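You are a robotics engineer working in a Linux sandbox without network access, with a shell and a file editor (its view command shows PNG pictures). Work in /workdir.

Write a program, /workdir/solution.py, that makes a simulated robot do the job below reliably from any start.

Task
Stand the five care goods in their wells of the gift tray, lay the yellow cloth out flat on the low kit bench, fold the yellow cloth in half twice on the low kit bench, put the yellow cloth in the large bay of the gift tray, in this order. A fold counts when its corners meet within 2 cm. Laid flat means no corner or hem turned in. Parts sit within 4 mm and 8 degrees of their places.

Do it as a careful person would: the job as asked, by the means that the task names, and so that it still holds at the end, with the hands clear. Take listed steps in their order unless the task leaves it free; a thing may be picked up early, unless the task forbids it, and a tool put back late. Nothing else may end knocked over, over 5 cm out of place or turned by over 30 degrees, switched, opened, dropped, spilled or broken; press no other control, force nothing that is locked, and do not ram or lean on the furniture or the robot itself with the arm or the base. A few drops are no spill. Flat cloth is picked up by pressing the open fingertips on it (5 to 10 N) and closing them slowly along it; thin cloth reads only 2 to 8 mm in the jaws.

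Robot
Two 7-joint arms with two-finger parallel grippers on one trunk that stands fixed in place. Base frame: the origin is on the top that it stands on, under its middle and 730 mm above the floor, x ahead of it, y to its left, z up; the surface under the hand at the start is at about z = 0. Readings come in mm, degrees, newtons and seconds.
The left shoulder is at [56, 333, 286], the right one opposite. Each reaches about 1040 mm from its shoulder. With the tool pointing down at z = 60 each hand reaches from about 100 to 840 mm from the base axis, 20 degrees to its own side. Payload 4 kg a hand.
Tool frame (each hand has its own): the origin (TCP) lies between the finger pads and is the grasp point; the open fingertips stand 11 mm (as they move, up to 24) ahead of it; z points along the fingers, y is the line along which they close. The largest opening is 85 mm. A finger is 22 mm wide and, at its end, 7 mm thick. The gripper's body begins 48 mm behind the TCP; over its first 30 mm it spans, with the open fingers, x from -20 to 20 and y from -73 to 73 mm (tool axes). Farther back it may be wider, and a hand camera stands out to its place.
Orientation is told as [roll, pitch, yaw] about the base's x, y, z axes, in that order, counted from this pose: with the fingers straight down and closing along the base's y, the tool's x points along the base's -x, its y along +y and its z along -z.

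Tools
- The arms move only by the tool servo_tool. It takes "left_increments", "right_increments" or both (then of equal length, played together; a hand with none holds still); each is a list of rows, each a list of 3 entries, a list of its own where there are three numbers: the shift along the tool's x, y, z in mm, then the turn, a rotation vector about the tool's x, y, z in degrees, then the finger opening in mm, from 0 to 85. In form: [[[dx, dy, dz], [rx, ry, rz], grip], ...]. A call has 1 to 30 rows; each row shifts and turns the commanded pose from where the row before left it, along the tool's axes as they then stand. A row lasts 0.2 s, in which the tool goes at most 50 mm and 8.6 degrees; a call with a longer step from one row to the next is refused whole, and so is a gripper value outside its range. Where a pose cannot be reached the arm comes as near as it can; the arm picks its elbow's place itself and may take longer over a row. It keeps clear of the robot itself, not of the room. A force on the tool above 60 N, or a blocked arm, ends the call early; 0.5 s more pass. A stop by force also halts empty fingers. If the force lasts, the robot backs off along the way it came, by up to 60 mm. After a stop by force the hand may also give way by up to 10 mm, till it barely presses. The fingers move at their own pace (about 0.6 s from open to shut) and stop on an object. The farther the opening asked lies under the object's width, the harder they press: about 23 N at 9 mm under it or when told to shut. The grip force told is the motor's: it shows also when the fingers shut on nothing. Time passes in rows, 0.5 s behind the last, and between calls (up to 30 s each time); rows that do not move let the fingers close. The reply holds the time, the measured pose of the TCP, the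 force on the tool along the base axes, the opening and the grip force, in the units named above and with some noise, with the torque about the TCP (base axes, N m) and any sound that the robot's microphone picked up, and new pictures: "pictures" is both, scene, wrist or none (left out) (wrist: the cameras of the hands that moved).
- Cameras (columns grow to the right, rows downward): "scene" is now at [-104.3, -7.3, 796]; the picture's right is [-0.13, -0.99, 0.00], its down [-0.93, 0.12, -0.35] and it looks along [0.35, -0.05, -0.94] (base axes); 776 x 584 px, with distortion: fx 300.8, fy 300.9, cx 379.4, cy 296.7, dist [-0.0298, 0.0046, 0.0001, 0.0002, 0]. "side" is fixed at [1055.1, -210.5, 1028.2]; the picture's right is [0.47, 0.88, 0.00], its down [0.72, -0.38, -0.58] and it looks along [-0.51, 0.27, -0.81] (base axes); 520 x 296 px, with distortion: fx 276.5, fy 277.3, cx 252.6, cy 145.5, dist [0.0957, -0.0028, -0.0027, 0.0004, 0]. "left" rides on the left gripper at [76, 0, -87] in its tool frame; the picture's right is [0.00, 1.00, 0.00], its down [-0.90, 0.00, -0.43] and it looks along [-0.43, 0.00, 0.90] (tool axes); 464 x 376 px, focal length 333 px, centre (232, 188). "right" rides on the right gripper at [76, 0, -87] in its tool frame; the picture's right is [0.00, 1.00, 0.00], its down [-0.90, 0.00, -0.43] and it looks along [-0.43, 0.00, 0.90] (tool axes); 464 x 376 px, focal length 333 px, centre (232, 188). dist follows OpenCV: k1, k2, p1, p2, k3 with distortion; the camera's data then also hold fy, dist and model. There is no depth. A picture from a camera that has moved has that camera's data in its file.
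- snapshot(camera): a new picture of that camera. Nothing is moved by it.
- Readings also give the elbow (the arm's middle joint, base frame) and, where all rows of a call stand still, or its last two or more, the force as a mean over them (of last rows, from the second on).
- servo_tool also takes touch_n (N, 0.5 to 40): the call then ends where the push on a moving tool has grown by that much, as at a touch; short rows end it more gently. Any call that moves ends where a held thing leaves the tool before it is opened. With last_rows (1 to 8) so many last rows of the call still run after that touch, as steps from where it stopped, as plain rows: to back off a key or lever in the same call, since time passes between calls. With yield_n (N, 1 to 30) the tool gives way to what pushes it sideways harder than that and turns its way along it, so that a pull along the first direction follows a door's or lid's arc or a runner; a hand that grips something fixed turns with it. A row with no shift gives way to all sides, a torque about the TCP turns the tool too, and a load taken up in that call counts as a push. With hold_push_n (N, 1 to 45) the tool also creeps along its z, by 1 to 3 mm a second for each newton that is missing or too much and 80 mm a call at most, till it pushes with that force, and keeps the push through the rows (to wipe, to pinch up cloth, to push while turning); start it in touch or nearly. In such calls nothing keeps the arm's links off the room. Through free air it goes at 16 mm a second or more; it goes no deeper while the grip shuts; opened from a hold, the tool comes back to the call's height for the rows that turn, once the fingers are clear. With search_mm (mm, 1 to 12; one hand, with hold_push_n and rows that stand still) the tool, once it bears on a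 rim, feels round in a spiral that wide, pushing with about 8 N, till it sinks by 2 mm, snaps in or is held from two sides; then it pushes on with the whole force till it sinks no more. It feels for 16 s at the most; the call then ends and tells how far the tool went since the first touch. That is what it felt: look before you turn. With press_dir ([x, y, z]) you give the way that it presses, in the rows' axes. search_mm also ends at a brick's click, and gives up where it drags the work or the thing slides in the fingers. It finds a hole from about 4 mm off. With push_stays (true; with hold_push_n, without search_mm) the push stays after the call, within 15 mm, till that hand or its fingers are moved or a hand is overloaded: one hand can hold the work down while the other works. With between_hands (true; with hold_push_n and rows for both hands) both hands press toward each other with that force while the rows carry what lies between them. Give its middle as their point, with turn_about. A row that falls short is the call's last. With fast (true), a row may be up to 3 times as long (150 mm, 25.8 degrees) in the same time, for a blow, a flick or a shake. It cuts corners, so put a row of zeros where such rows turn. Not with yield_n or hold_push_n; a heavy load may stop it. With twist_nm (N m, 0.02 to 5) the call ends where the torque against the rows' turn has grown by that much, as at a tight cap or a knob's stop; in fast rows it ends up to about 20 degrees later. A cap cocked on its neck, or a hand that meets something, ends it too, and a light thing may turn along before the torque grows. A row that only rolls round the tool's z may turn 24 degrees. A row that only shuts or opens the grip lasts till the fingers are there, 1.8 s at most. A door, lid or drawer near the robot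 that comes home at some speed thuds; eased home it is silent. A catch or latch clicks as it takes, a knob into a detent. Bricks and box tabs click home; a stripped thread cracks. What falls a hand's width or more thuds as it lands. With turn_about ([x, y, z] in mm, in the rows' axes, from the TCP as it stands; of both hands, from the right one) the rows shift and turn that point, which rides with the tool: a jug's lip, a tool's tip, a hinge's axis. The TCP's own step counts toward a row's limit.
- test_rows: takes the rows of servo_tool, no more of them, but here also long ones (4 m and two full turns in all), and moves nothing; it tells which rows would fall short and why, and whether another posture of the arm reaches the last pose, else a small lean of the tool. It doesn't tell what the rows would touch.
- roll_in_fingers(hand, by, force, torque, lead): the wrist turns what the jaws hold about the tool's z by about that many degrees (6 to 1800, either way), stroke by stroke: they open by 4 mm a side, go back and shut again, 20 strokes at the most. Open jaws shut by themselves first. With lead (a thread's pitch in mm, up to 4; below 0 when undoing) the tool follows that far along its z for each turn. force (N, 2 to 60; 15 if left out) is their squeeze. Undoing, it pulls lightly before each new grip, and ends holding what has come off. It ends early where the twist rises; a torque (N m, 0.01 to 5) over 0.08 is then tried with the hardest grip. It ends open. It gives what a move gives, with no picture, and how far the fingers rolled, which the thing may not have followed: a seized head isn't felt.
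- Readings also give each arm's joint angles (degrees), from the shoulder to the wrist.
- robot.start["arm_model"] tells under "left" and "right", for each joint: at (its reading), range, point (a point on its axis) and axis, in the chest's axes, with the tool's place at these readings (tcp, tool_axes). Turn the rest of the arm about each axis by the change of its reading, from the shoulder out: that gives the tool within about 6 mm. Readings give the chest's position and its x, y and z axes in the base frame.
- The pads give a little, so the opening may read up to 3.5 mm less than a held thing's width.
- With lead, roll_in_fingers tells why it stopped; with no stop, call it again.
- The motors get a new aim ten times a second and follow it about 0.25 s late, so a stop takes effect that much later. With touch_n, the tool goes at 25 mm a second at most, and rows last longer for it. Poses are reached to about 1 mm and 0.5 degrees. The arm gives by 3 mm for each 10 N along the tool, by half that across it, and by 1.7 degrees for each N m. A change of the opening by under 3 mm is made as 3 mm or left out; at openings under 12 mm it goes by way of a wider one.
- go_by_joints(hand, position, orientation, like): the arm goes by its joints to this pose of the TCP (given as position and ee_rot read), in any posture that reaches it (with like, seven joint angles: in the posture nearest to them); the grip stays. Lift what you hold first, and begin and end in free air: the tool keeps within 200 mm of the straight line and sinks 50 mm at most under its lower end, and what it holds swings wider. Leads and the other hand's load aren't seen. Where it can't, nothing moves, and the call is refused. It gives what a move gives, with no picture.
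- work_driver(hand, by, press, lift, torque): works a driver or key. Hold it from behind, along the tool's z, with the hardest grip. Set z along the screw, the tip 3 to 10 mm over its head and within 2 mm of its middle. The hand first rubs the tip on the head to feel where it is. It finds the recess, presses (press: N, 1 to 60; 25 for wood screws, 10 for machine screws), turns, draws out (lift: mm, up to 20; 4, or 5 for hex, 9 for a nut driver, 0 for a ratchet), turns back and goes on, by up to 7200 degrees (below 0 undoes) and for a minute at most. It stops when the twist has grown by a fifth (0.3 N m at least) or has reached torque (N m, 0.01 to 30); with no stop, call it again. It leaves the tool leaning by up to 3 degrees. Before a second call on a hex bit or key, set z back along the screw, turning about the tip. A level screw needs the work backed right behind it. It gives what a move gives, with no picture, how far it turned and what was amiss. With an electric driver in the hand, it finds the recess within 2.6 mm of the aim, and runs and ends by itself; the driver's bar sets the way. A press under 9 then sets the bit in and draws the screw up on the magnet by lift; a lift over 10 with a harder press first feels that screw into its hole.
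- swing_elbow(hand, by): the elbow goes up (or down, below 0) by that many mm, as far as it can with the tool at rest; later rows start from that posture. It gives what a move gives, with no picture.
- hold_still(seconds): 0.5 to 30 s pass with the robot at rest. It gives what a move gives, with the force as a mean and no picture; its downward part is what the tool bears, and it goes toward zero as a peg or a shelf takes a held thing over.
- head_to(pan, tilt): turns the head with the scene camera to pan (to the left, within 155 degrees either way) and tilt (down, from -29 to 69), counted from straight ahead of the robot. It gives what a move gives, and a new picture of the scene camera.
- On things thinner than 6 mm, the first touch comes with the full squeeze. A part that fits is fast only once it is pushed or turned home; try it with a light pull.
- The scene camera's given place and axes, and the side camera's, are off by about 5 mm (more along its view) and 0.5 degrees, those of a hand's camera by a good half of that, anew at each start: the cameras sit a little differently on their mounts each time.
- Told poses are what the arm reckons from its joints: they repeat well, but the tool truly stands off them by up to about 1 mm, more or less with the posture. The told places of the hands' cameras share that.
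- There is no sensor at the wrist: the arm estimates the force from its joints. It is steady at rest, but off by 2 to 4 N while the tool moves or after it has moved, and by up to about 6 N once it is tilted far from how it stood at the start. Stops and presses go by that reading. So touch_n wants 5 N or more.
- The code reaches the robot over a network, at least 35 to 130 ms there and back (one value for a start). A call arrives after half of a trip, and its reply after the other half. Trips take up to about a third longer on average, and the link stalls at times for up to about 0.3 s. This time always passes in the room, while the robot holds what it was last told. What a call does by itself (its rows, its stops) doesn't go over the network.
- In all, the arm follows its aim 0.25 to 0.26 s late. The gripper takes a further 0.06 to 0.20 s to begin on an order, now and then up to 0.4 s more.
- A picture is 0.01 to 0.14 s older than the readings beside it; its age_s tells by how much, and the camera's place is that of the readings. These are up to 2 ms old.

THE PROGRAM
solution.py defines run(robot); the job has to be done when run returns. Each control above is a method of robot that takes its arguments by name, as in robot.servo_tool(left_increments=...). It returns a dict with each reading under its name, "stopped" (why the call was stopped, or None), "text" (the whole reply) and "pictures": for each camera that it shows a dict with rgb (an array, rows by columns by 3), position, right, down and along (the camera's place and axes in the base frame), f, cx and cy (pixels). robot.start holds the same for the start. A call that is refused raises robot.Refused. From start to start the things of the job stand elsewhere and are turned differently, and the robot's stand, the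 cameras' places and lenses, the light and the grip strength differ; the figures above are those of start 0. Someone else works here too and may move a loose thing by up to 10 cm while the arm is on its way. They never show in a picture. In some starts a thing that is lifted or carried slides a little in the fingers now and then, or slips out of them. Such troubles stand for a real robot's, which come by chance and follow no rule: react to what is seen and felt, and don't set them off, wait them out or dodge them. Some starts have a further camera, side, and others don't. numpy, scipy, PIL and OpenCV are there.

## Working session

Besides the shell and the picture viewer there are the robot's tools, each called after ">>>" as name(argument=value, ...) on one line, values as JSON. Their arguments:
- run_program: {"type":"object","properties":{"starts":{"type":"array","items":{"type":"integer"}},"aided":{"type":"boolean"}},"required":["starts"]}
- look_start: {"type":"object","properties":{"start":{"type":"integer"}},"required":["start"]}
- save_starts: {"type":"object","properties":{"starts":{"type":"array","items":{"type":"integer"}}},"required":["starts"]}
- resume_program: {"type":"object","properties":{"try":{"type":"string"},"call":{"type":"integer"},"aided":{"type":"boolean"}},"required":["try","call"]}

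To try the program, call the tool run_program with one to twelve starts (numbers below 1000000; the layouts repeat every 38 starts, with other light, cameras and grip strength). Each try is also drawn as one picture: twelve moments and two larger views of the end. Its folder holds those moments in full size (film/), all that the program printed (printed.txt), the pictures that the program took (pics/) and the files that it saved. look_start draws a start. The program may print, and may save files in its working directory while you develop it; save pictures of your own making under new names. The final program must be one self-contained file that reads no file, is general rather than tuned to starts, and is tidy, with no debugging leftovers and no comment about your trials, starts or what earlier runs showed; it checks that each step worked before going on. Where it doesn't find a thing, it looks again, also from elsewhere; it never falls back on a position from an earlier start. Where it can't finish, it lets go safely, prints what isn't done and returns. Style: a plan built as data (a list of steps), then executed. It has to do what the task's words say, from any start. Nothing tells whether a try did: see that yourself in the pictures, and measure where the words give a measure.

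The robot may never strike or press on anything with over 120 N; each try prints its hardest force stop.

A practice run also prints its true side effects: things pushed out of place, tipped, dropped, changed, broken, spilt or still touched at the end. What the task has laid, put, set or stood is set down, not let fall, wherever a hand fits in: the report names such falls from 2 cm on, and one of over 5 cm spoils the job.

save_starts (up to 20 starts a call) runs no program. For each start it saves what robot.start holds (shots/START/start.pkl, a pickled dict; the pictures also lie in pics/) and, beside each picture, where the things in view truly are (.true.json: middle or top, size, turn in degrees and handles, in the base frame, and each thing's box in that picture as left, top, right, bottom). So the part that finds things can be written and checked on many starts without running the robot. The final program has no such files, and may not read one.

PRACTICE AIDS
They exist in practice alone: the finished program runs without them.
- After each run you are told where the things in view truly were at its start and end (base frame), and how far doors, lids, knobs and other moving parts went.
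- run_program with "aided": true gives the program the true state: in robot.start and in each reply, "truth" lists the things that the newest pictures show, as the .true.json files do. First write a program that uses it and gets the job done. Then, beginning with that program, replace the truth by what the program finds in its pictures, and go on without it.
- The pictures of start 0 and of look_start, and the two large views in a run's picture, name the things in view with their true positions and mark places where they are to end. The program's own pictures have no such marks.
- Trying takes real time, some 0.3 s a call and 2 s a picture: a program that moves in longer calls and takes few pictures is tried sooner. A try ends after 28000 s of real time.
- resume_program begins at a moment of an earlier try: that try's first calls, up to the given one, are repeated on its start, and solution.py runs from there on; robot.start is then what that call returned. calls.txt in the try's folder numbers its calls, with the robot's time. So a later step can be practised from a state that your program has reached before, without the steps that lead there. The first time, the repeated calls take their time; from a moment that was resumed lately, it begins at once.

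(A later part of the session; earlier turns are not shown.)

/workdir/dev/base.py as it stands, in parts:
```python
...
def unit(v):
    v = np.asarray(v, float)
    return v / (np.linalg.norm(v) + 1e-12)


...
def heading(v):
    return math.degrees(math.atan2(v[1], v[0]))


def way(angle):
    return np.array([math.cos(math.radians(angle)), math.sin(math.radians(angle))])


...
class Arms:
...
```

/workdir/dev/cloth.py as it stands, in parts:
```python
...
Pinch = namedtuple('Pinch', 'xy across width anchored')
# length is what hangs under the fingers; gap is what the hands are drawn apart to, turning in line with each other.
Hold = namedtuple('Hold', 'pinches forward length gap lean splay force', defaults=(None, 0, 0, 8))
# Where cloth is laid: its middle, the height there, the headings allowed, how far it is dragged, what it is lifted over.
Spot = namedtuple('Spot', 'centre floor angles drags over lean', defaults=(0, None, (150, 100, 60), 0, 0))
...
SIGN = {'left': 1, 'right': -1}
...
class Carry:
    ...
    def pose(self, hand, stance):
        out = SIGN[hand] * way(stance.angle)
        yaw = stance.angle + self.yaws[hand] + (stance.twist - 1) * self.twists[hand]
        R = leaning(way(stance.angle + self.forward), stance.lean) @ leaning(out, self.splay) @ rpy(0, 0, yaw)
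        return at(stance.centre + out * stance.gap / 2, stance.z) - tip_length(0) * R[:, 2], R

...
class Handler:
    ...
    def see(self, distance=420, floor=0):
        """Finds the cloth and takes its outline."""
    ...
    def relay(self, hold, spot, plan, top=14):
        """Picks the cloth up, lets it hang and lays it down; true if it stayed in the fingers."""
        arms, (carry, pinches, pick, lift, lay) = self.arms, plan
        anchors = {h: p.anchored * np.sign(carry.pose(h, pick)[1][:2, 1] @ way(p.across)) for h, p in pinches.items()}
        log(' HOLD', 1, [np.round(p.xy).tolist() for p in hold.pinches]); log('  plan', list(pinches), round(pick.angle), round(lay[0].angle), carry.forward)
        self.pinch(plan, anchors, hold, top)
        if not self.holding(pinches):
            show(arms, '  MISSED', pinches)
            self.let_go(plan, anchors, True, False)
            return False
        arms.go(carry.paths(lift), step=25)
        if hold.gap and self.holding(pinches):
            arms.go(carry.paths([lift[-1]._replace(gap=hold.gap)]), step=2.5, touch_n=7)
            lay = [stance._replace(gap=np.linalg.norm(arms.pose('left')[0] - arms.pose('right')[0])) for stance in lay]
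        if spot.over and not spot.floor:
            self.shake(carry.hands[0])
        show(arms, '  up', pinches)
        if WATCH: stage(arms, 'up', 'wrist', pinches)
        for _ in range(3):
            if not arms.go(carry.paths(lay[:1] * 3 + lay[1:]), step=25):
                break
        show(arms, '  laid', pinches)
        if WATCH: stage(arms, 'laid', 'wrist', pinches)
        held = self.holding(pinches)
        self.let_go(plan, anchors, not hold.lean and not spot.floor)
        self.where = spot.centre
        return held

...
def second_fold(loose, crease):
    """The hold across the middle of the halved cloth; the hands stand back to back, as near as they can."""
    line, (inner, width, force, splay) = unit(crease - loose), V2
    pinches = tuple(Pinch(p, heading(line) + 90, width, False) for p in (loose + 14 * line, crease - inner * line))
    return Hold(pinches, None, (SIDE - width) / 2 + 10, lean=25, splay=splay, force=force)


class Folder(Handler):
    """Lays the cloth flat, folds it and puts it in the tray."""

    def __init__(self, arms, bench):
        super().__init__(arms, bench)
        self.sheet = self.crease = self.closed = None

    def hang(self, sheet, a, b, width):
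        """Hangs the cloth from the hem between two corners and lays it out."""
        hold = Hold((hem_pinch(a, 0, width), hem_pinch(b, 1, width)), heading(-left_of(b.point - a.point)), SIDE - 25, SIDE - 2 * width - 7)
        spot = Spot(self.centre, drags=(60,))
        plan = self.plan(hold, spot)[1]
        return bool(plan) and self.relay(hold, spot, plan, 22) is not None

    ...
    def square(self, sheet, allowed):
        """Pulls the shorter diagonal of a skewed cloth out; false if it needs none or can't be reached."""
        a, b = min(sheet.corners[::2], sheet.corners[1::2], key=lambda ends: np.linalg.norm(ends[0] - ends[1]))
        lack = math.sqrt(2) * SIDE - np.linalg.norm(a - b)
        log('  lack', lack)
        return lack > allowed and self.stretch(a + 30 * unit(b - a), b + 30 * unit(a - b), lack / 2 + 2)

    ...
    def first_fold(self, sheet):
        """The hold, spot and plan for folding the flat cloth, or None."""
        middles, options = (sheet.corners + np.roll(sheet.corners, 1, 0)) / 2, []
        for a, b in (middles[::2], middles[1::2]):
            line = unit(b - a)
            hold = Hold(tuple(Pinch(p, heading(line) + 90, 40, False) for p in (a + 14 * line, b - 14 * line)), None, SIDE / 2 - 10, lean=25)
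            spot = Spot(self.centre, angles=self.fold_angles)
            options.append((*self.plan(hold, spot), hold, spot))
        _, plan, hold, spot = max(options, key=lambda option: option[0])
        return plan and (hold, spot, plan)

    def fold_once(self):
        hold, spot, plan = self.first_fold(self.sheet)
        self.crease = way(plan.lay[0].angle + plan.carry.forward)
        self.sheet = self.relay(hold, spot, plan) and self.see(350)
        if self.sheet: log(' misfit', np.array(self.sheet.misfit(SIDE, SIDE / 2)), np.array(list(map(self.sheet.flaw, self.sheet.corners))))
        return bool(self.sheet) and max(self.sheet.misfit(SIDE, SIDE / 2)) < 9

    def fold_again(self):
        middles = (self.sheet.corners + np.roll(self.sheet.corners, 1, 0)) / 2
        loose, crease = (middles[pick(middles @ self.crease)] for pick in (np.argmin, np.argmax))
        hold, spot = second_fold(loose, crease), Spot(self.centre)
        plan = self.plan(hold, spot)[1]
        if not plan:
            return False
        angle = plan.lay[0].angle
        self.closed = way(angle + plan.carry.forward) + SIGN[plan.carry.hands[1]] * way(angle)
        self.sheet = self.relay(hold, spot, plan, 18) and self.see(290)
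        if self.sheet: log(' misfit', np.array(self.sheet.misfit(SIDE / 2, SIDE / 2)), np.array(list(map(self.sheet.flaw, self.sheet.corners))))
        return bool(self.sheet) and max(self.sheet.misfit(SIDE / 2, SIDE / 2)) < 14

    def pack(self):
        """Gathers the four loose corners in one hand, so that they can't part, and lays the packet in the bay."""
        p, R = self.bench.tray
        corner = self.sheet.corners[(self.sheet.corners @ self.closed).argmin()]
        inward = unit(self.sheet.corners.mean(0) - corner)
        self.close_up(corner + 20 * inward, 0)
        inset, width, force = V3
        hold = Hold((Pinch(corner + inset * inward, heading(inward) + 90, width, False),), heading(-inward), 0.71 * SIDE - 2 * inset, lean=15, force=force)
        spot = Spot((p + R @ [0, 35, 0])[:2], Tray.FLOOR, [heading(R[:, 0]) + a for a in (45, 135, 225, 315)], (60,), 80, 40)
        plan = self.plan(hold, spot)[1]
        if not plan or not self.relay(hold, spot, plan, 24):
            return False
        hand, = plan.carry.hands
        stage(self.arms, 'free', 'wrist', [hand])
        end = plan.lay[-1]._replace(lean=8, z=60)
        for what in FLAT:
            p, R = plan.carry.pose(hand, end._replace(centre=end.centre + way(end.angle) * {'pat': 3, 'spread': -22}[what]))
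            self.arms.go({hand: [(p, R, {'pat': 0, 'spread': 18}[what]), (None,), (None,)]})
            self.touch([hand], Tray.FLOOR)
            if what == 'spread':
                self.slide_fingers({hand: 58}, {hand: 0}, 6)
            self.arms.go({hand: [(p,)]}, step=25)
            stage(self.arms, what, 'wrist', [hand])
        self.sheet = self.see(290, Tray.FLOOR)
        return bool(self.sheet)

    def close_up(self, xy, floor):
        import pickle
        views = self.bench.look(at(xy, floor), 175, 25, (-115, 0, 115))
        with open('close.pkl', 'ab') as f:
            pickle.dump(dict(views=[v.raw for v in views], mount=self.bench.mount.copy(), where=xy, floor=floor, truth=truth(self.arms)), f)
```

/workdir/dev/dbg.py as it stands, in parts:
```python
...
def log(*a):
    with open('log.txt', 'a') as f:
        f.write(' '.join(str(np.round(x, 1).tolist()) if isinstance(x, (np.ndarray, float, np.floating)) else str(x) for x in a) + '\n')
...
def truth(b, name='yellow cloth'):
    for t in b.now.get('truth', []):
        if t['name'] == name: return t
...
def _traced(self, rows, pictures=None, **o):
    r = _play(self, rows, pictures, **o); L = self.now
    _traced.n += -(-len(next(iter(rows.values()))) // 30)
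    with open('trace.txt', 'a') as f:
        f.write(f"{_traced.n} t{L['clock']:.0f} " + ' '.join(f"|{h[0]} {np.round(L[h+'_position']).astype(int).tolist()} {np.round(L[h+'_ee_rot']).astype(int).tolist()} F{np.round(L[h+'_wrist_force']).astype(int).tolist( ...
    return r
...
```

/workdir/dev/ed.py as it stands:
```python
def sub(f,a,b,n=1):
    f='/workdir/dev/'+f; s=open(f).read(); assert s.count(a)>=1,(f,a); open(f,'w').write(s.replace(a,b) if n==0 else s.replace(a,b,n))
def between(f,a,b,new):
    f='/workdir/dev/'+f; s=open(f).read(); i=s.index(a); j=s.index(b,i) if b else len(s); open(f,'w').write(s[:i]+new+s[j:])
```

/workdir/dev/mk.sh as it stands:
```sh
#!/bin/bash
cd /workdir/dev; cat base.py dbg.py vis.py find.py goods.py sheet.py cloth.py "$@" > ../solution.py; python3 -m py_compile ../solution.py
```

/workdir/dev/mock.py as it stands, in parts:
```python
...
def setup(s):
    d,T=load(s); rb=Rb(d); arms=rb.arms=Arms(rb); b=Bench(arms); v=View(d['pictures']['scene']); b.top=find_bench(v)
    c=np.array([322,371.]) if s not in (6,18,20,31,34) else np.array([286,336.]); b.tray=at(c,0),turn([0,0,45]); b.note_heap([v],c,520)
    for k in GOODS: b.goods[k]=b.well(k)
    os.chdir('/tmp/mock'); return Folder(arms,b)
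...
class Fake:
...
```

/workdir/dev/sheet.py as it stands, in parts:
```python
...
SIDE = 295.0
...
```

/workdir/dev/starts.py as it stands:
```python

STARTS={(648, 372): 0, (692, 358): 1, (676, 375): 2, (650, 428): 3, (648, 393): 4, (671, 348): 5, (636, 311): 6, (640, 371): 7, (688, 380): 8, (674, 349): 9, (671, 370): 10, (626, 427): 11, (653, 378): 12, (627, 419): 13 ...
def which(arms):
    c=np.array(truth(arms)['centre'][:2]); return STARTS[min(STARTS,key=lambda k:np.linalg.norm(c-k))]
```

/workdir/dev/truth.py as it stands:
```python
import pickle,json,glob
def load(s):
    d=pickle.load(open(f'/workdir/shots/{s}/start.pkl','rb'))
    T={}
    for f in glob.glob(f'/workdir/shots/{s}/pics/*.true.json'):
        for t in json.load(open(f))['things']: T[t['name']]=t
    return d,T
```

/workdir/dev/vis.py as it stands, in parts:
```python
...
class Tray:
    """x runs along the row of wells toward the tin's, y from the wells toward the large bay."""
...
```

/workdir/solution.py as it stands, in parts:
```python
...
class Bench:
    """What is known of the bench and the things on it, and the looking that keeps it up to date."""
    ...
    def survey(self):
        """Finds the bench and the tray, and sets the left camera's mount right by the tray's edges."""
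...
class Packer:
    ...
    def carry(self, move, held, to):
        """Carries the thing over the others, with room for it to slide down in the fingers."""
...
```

View /workdir/dev/a.png

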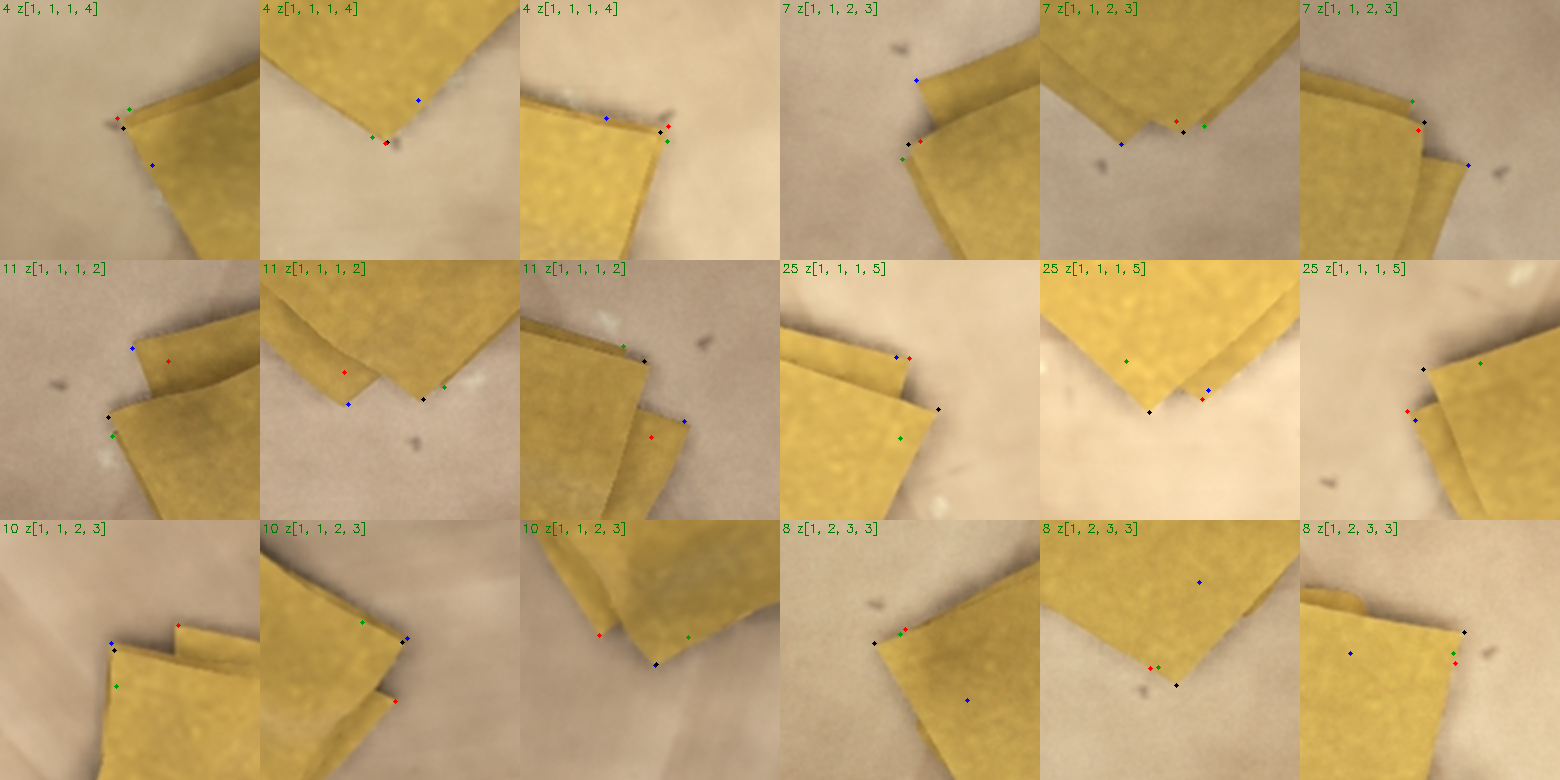

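```bash
cd /workdir/runs; for d in 022_* 023_*; do echo $d $(grep "^STEP" $d/log.txt | head -4 | awk '{print $3,$4}' | tr '\n' ' ') $(grep -m1 "laid" $d/log.txt | awk '{print $2}') $(grep "laid" $d/log.txt | tail -1| awk '{print $2}'); done; cat 023_start4/log.txt | sed -n '/STEP lay/,$p' | grep -v "tip" | cut -c1-200; which gcc cc g++ clang
```

```text
022_start0 True 127.6 True 191.6 True 246.9 True 290.9 t166/434 laid
022_start1 True 322.7 True 380.2 False 425.8 t97/399 laid
022_start14 True 180.1 True 237.0 True 290.9 True 355.7 t103/295 laid
022_start17 True 154.6 True 216.8 True 264.4 True 309.6 t106/281 laid
022_start2 False 347.4 t229/775 t229/775
022_start20 True 173.8 True 228.4 False 280.8 t97/295 laid
022_start22 True 152.9 True 208.7 False 259.8 t104/298 laid
022_start3 True 204.3 False 254.7 t107/299 t241/663
022_start30 True 151.6 True 205.6 True 256.2 True 313.1 t104/308 laid
022_start5 True 146.6 True 202.9 False 256.7 t100/308 laid
022_start6 True 288.2 True 345.3 True 398.9 True 475.2 t215/702 laid
022_start9 True 181.6 True 240.5 True 286.3 True 340.1 t105/306 laid
023_start10 True 255.1 True 315.8 True 370.5 True 447.6 t135/346 laid
023_start11 True 186.4 True 252.2 True 303.1 True 384.3 t140/355 laid
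023_start12 True 129.3 True 181.8 True 236.6 True 306.9 t164/354 laid
023_start2 True 433.9 True 498.5 True 553.9 t203/570 laid
023_start25 True 152.1 True 210.1 True 263.3 True 341.6 t105/261 laid
023_start27 True 154.4 True 212.6 True 264.0 True 340.1 t108/254 laid
023_start35 False 404.0 False 900.4 t103/254 t855/2512
023_start36 True 154.4 True 210.4 True 267.9 True 347.5 t105/261 laid
023_start37 True 148.6 True 208.6 False 264.9 False 775.2 t101/247 t770/2476
023_start4 True 186.0 True 243.9 True 290.3 True 371.2 t140/358 laid
023_start7 True 172.4 True 234.7 True 286.3 True 355.2 t98/248 laid
023_start8 True 148.4 True 204.4 True 261.5 True 342.2 t130/342 laid
STEP lay_flat True 186.0 56
  plan 1104.4 [['left', 'right'], 147, 75, -90, 150]
  plan 1369.0 [['right', 'left'], 56, 75, -90, 150]
 HOLD 1 [[331.0, -137.0], [478.0, 79.0]]
  plan ['right', 'left'] 56 75 -90
   aim [0.1, 0.1, 0.3] [0.1, -0.5, 0.6]
   touch [0.8, -0.1, -0.1] [0.7, -1.0, -0.2]
   shut [1.1, 0.8, 1.1] [0.9, -0.7, 1.6] [1.9, 1.9]
  up t222/519 |r [366, -167, 196] [0, 0, -105] F[0, -1, 0] w1.9 g21 |l [434, 88, 197] [0, 0, -105] F[0, 1, -1] w1.9 g21 
  laid t228/554 |r [441, -188, 33] [-25, 0, -105] F[1, 0, -2] w1.9 g21 |l [511, 68, 34] [-25, 0, -105] F[0, 0, -1] w1.9 g21 
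  SEE [400.0, -40.0]
SHEET 49 [409.8, -43.2] ([[376, 118, 1], [302, -164, 5], [304, -168, 4], [378, 118, 1]], 0.51)
 misfit [3.0, 4.2, 3.1] [2.7, 9.5, 6.5, 4.2]
STEP fold_once True 243.9 72
  plan 617.4 [['left', 'right'], 165, 180, 90, 150]
 HOLD 1 [[353.0, -27.0], [474.0, -61.0]]
  plan ['left', 'right'] 165 180 90
   aim [0.3, 0.6, 0.4] [0.2, -0.3, 0.1]
   touch [0.4, -0.3, -0.8] [0.2, -0.2, -1.5]
   shut [2.5, -1.9, 2.4] [1.8, 1.2, 1.5] [3.1, 2.4]
> shut [[369,93,2],[315,-145,4],[314,-153,4],[374,98,1]] 0.4 [3.1, 2.4]
> z40 [[362,93,1],[307,-138,3],[305,-146,3],[367,98,1]] 0.4 [2.4, 2.4]
  up t266/689 |l [335, -41, 193] [0, -3, 0] F[-1, 1, -1] w2.4 g20 |r [465, -40, 192] [0, -3, 180] F[0, -2, 1] w2.4 g15 
> up [[327,-17,39],[323,-67,47],[323,-28,33],[321,-27,35]] 0.1 [2.4, 2.4]
  laid t272/749 |l [335, -117, 34] [25, -3, -1] F[-1, 1, 0] w2.4 g21 |r [466, -116, 34] [-25, -3, -179] F[0, -1, 0] w2.4 g15 
> laid [[321,25,4],[322,10,1],[323,27,1],[320,26,1]] 0.3 [2.4, 2.4]
  SEE [400.0, -40.0]
SHEET 24 [394.8, -46.5] ([[321, 25, 4], [322, 11, 1], [324, 28, 1], [320, 27, 1]], 0.27)
 misfit [5.6, 2.8, 2.1] [6.6, 19.2, 12.0, 4.0]
STEP fold_again True 290.3 92
  plan 83.4 [['left'], 135, 90, 0.0, 60]
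 HOLD 1 [[333.0, 13.0]]
  plan ['left'] 135 90 0.0
   aim [0.1, -0.4, 0.0]
   touch [0.5, -0.2, -6.0]
   shut [1.8, -1.4, 0.3] [5.3]
> shut [[330,14,36],[330,20,1],[326,18,1],[329,20,17]] 0.2 [5.3]
> z40 [[329,17,71],[340,16,25],[324,22,35],[326,21,48]] 0.2 [2.9]
  up t326/904 |l [296, 264, 307] [0, 40, 90] F[3, -1, -3] w2.9 g20 
> up [[296,274,316],[303,239,283],[296,258,282],[297,264,293]] 0.1 [2.9]
  laid t331/942 |l [295, 488, 40] [0, 15, 90] F[1, -1, -2] w2.9 g20 
> laid [[295,495,52],[302,475,9],[295,493,15],[296,494,28]] 0.2 [2.9]
> free [[290,501,23],[308,480,7],[292,497,7],[299,500,14]] 0.2 [25.7]
> pat [[289,503,12],[305,485,7],[285,500,7],[298,505,7]] 0.3 [0.0]
> spread [[308,503,15],[314,487,7],[298,503,7],[311,507,7]] 0.3 [56.4]
  SEE [297.4, 395.7]
STRAIGHTEN [106.5, -29.1, 136.9, 133.8, 25.0, 31.2, 101.4]
  -> [-32.4, 20.5, -4.8, 98.3, 2.1, 61.1, -1.4]
SHEET 24 [313.1, 402.0] ([[308, 503, 15], [314, 487, 7], [298, 503, 7], [311, 507, 7]], 0.26)
STEP pack True 371.2 123which: no gcc in (/usr/local/sbin:/usr/local/bin:/usr/sbin:/usr/bin:/sbin:/bin)
which: no cc in (/usr/local/sbin:/usr/local/bin:/usr/sbin:/usr/bin:/sbin:/bin)
which: no g++ in (/usr/local/sbin:/usr/local/bin:/usr/sbin:/usr/bin:/sbin:/bin)
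which: no clang in (/usr/local/sbin:/usr/local/bin:/usr/sbin:/usr/bin:/sbin:/bin)
```

```bash
cd /workdir/dev; cp cloth.py cloth_023.py; cat ed.py; python3 - <<'E'
from ed import *
sub('cloth.py',"Hold = namedtuple('Hold', 'pinches forward length gap lean splay force', defaults=(None, 0, 0, 8))",
"Hold = namedtuple('Hold', 'pinches forward length gap lean splay force ahead anchor', defaults=(None, 0, 0, 8, 0, 0))")
sub('cloth.py',"""        anchors = {h: p.anchored * np.sign(carry.pose(h, pick)[1][:2, 1] @ way(p.across)) for h, p in pinches.items()}
""","""        anchors = {h: p.anchored * np.sign(carry.pose(h, pick)[1][:2, 1] @ way(p.across)) for h, p in pinches.items()}
        forward = way(pick.angle + carry.forward)
        if hold.anchor:
            anchors = {h: hold.anchor * np.sign(carry.pose(h, pick)[1][:2, 1] @ forward) for h in pinches}
        pick = pick._replace(centre=pick.centre + forward * (hold.ahead + hold.anchor * hold.pinches[0].width / 2))
        plan, lift = plan._replace(pick=pick), [lift[0]._replace(centre=pick.centre)] + lift[1:]
""")
between('cloth.py',"    line, (inner, width","class Folder",'''    line, (outer, anchor, force, width) = unit(crease - loose), V2
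    pinches = tuple(Pinch(p, heading(line) + 90, width, False) for p in (loose + outer * line, crease - 6 * line))
    return Hold(pinches, None, (SIDE - width) / 2 + 10, lean=25, splay=3, force=force, ahead=-2, anchor=anchor)


''')
sub('cloth.py',"None, SIDE / 2 - 10, lean=25)","None, SIDE / 2 - 10, lean=25, ahead=-3.5)")
between('cloth.py',"        self.close_up(corner","        plan = self.plan(hold, spot)[1]\n        if not plan or not self.relay",'''        kind, inset, width, force = V3
        if kind == 'across':
            pinch, length = Pinch(corner + inset * inward, heading(inward) + 90, width, False), 0.71 * SIDE - 2 * inset
        elif kind == 'along':
            pinch, length = Pinch(corner + inset * inward, heading(inward), width, True), 0.71 * SIDE - inset
        else:
            sides = [unit(c - corner) for c in sorted(self.sheet.corners, key=lambda c: np.linalg.norm(c - corner))[1:3]]
            a, b = sorted(sides, key=lambda side: -side @ self.spine)
            pinch, length = Pinch(corner + inset * a + 16 * b, heading(a), width, True), 0.71 * SIDE - inset
        hold = Hold((pinch,), heading(-inward), length, lean=15, force=force)
        spot = Spot((p + R @ [0, 35, 0])[:2], Tray.FLOOR, [heading(R[:, 0]) + a for a in (45, 135, 225, 315)], (60,), 80, 40)
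''')
sub('cloth.py',"        self.closed = way(angle + plan.carry.forward) + SIGN","        self.spine = way(angle + plan.carry.forward)\n        self.closed = way(angle + plan.carry.forward) + SIGN")
sub('cloth.py',"        self.sheet = self.see(290, Tray.FLOOR)\n","        self.sheet = self.see(260, Tray.FLOOR)\n")
E
cat > x7.py <<'E'
ROUNDS=4; WATCH=False
V2=(14,0,14,50); V3=('across',18,64,8); FLAT=('pat',)
def run(robot):
    global V2,V3,WATCH,FLAT
    arms=Arms(robot); k=[0,12,8,37,25,27,36,17,30,22,5,14].index(which(arms))
    V2=[(7,0,14,50),(7,1,14,50),(7,0,24,50),(7,1,24,50),(16,1,24,50),(7,1,24,42)][k%6]; V3=[('along',55,66,8),('side',48,62,8),('along',45,56,12),('across',27,84,8)][k%4]; log('V',V2,V3,FLAT)
    bench=Bench(arms); bench.survey(); f=Folder(arms,bench); out=[]
    steps=(f.lay_flat,f.fold_once,f.fold_again,f.pack)
    for i,step in enumerate(steps):
        WATCH=i>1
        ok=step(); log('STEP',step.__name__,ok,arms.now['clock'],_traced.n)
        C=np.array(truth(arms)['own_corners']); D=np.sort(np.linalg.norm(C[:,None]-C,axis=-1),axis=1)
        out.append(round(D[:,1 if step==f.fold_once else 3].max()) if i else ok)
        if not ok and (i==0 or out[-1]>35): break
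    print(out)
E
./mk.sh xs.py starts.py x7.py; cat t22.py mock.py | head -50
```

```text
def sub(f,a,b,n=1):
    f='/workdir/dev/'+f; s=open(f).read(); assert s.count(a)>=1,(f,a); open(f,'w').write(s.replace(a,b) if n==0 else s.replace(a,b,n))
def between(f,a,b,new):
    f='/workdir/dev/'+f; s=open(f).read(); i=s.index(a); j=s.index(b,i) if b else len(s); open(f,'w').write(s[:i]+new+s[j:])
from mock import *
sv.stage=lambda *a:0; sv.Folder.close_up=lambda *a:0; sv.log=loud; sv.show=lambda *a:0
for s,a in ((0,10),(6,50)):
    F=setup(s); F.sheet=Fake(F.centre,a,288,288); t=time.time(); F.square(F.sheet,9)
    sv.log=lambda *a:0; print(F.fold_angles); sv.log=loud
    F.see=lambda *a:Fake(F.centre,heading(F.crease),295,147); print(F.fold_once(),time.time()-t); S1=F.sheet
    for sv.V2 in [(14,50,9,4),(30,50,9,8),(6,50,14,3)]:
        F.sheet=S1; F.see=lambda *a:Fake(F.centre,heading(F.closed)+45,147,147); print(F.fold_again(),time.time()-t); S=F.sheet; c0=F.closed
    for k in range(4): F.sheet=S; F.closed=way(heading(c0)+90*k); F.pack()
F.shake_out(F.centre,30)
import os; os.makedirs('/tmp/mock',exist_ok=True)
from sv import *
import sv,time
from truth import load
class Rb:
    class Refused(Exception): pass
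    def __init__(s,d): s.start=d; s.now=dict(d); s.now['stopped']=None; s.now['pictures']={}
    def servo_tool(s,touch_n=None,**k):
        n=s.now=dict(s.now)
        for h in HANDS:
            rows=k.get(h+'_increments')
            if not rows: continue
            p,R=np.array(n[h+'_position'],float),rpy(*n[h+'_ee_rot']); n['clock']+=.2*len(rows)/(1+('left_increments' in k and 'right_increments' in k))
            for d,r,g in rows:
                assert np.linalg.norm(d)<=50 and np.linalg.norm(r)<=8.6 and 0<=g<=85,(d,r,g)
                p=p+R@d; R=R@turn(r); p[2]=max(p[2],24)
            n[h+'_position']=p.tolist(); n[h+'_ee_rot']=Rotation.from_matrix(R@DOWN).as_euler('xyz',degrees=True).tolist(); n[h+'_gripper_width']=max(g,2)
            j=list(n[h+'_joint angles']); j[6]=s.arms.posture(h,p,R).roll*SIGN[h]; n[h+'_joint angles']=j
        return n
def setup(s):
    d,T=load(s); rb=Rb(d); arms=rb.arms=Arms(rb); b=Bench(arms); v=View(d['pictures']['scene']); b.top=find_bench(v)
    c=np.array([322,371.]) if s not in (6,18,20,31,34) else np.array([286,336.]); b.tray=at(c,0),turn([0,0,45]); b.note_heap([v],c,520)
    for k in GOODS: b.goods[k]=b.well(k)
    os.chdir('/tmp/mock'); return Folder(arms,b)
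def loud(*a):
    if not a[0].startswith(('   tip','   aim','   touch','   shut')): print(*[np.round(x,1) if isinstance(x,(float,np.ndarray)) else x for x in a])
class Fake:
    def __init__(s,c,a,l,w): s.corners=np.array([c+way(a)*x*w/2+way(a+90)*y*l/2 for x,y in ((1,1),(-1,1),(-1,-1),(1,-1))]); s.middle=c
    def misfit(s,*a): return 0,0,0
    def flaw(s,c): return 0
```

```bash
cd /workdir/dev; export OMP_NUM_THREADS=1 OPENBLAS_NUM_THREADS=1; cat > t22.py <<'E'
from mock import *
sv.stage=lambda *a:0; sv.log=loud; sv.show=lambda *a:0
for s,a in ((0,10),(6,50)):
    F=setup(s); F.sheet=Fake(F.centre,a,288,288); t=time.time(); F.square(F.sheet,9)
    sv.log=lambda *a:0; print(F.fold_angles); sv.log=loud
    F.see=lambda *a:Fake(F.centre,heading(F.crease),295,147); print(F.fold_once(),time.time()-t); S1=F.sheet
    for sv.V2 in [(7,1,14,50)]:
        F.sheet=S1; F.see=lambda *a:Fake(F.centre,heading(F.closed)+45,147,147); print(F.fold_again(),time.time()-t); S=F.sheet; c0=F.closed
    for sv.V3 in [('along',55,66,8),('side',48,62,8)]: F.sheet=S; F.pack()
E
python3 t22.py 2>&1 | cut -c1-150
```

```text
  lack 9.9
 HOLD 1 [[490.0, 92.0], [290.0, -192.0]]
  plan stretch 4.9
[75, 90]
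  plan 1131.7 [['left', 'right'], 10, 75, -90, 150]
  plan 1332.9 [['left', 'right'], 100, 75, -90, 150]
 HOLD 1 [[367.0, 78.0], [413.0, -178.0]]
  plan ['left', 'right'] 100 75 -90
 misfit [0 0 0] [0 0 0 0]
True 11.194315671920776
  plan 1386.0 [['left', 'right'], 165, 180, 90, 150]
 HOLD 1 [[326.0, -33.0], [455.0, -67.0]]
  plan ['left', 'right'] 165 180 90
 misfit [0 0 0] [0 0 0 0]
True 11.445718050003052
  plan 223.9 [['left'], 135, 90, 0.0, 60]
 HOLD 1 [[355.0, -15.0]]
  plan ['left'] 135 90 0.0
  plan 154.2 [['left'], 135, 90, 0.0, 60]
 HOLD 1 [[332.0, -24.0]]
  plan ['left'] 135 90 0.0
  lack 9.9
 HOLD 1 [[227.0, -65.0], [573.0, -35.0]]
  plan stretch 4.9
[75, 90]
  plan 1333.3 [['left', 'right'], 50, 75, -90, 150]
  plan 1132.1 [['left', 'right'], 140, 75, -90, 150]
 HOLD 1 [[484.0, 50.0], [316.0, -150.0]]
  plan ['left', 'right'] 50 75 -90
 misfit [0 0 0] [0 0 0 0]
True 9.294303178787231
  plan 1183.0 [['left', 'right'], 165, 180, 90, 150]
 HOLD 1 [[336.0, -33.0], [465.0, -67.0]]
  plan ['left', 'right'] 165 180 90
 misfit [0 0 0] [0 0 0 0]
True 9.642619132995605
  plan 99.2 [['right'], 135, 270, 0.0, 60]
 HOLD 1 [[365.0, -15.0]]
  plan ['right'] 135 270 0.0
  plan 100.0 [['right'], 135, 270, 0.0, 60]
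 HOLD 1 [[342.0, -24.0]]
  plan ['right'] 135 270 0.0
```

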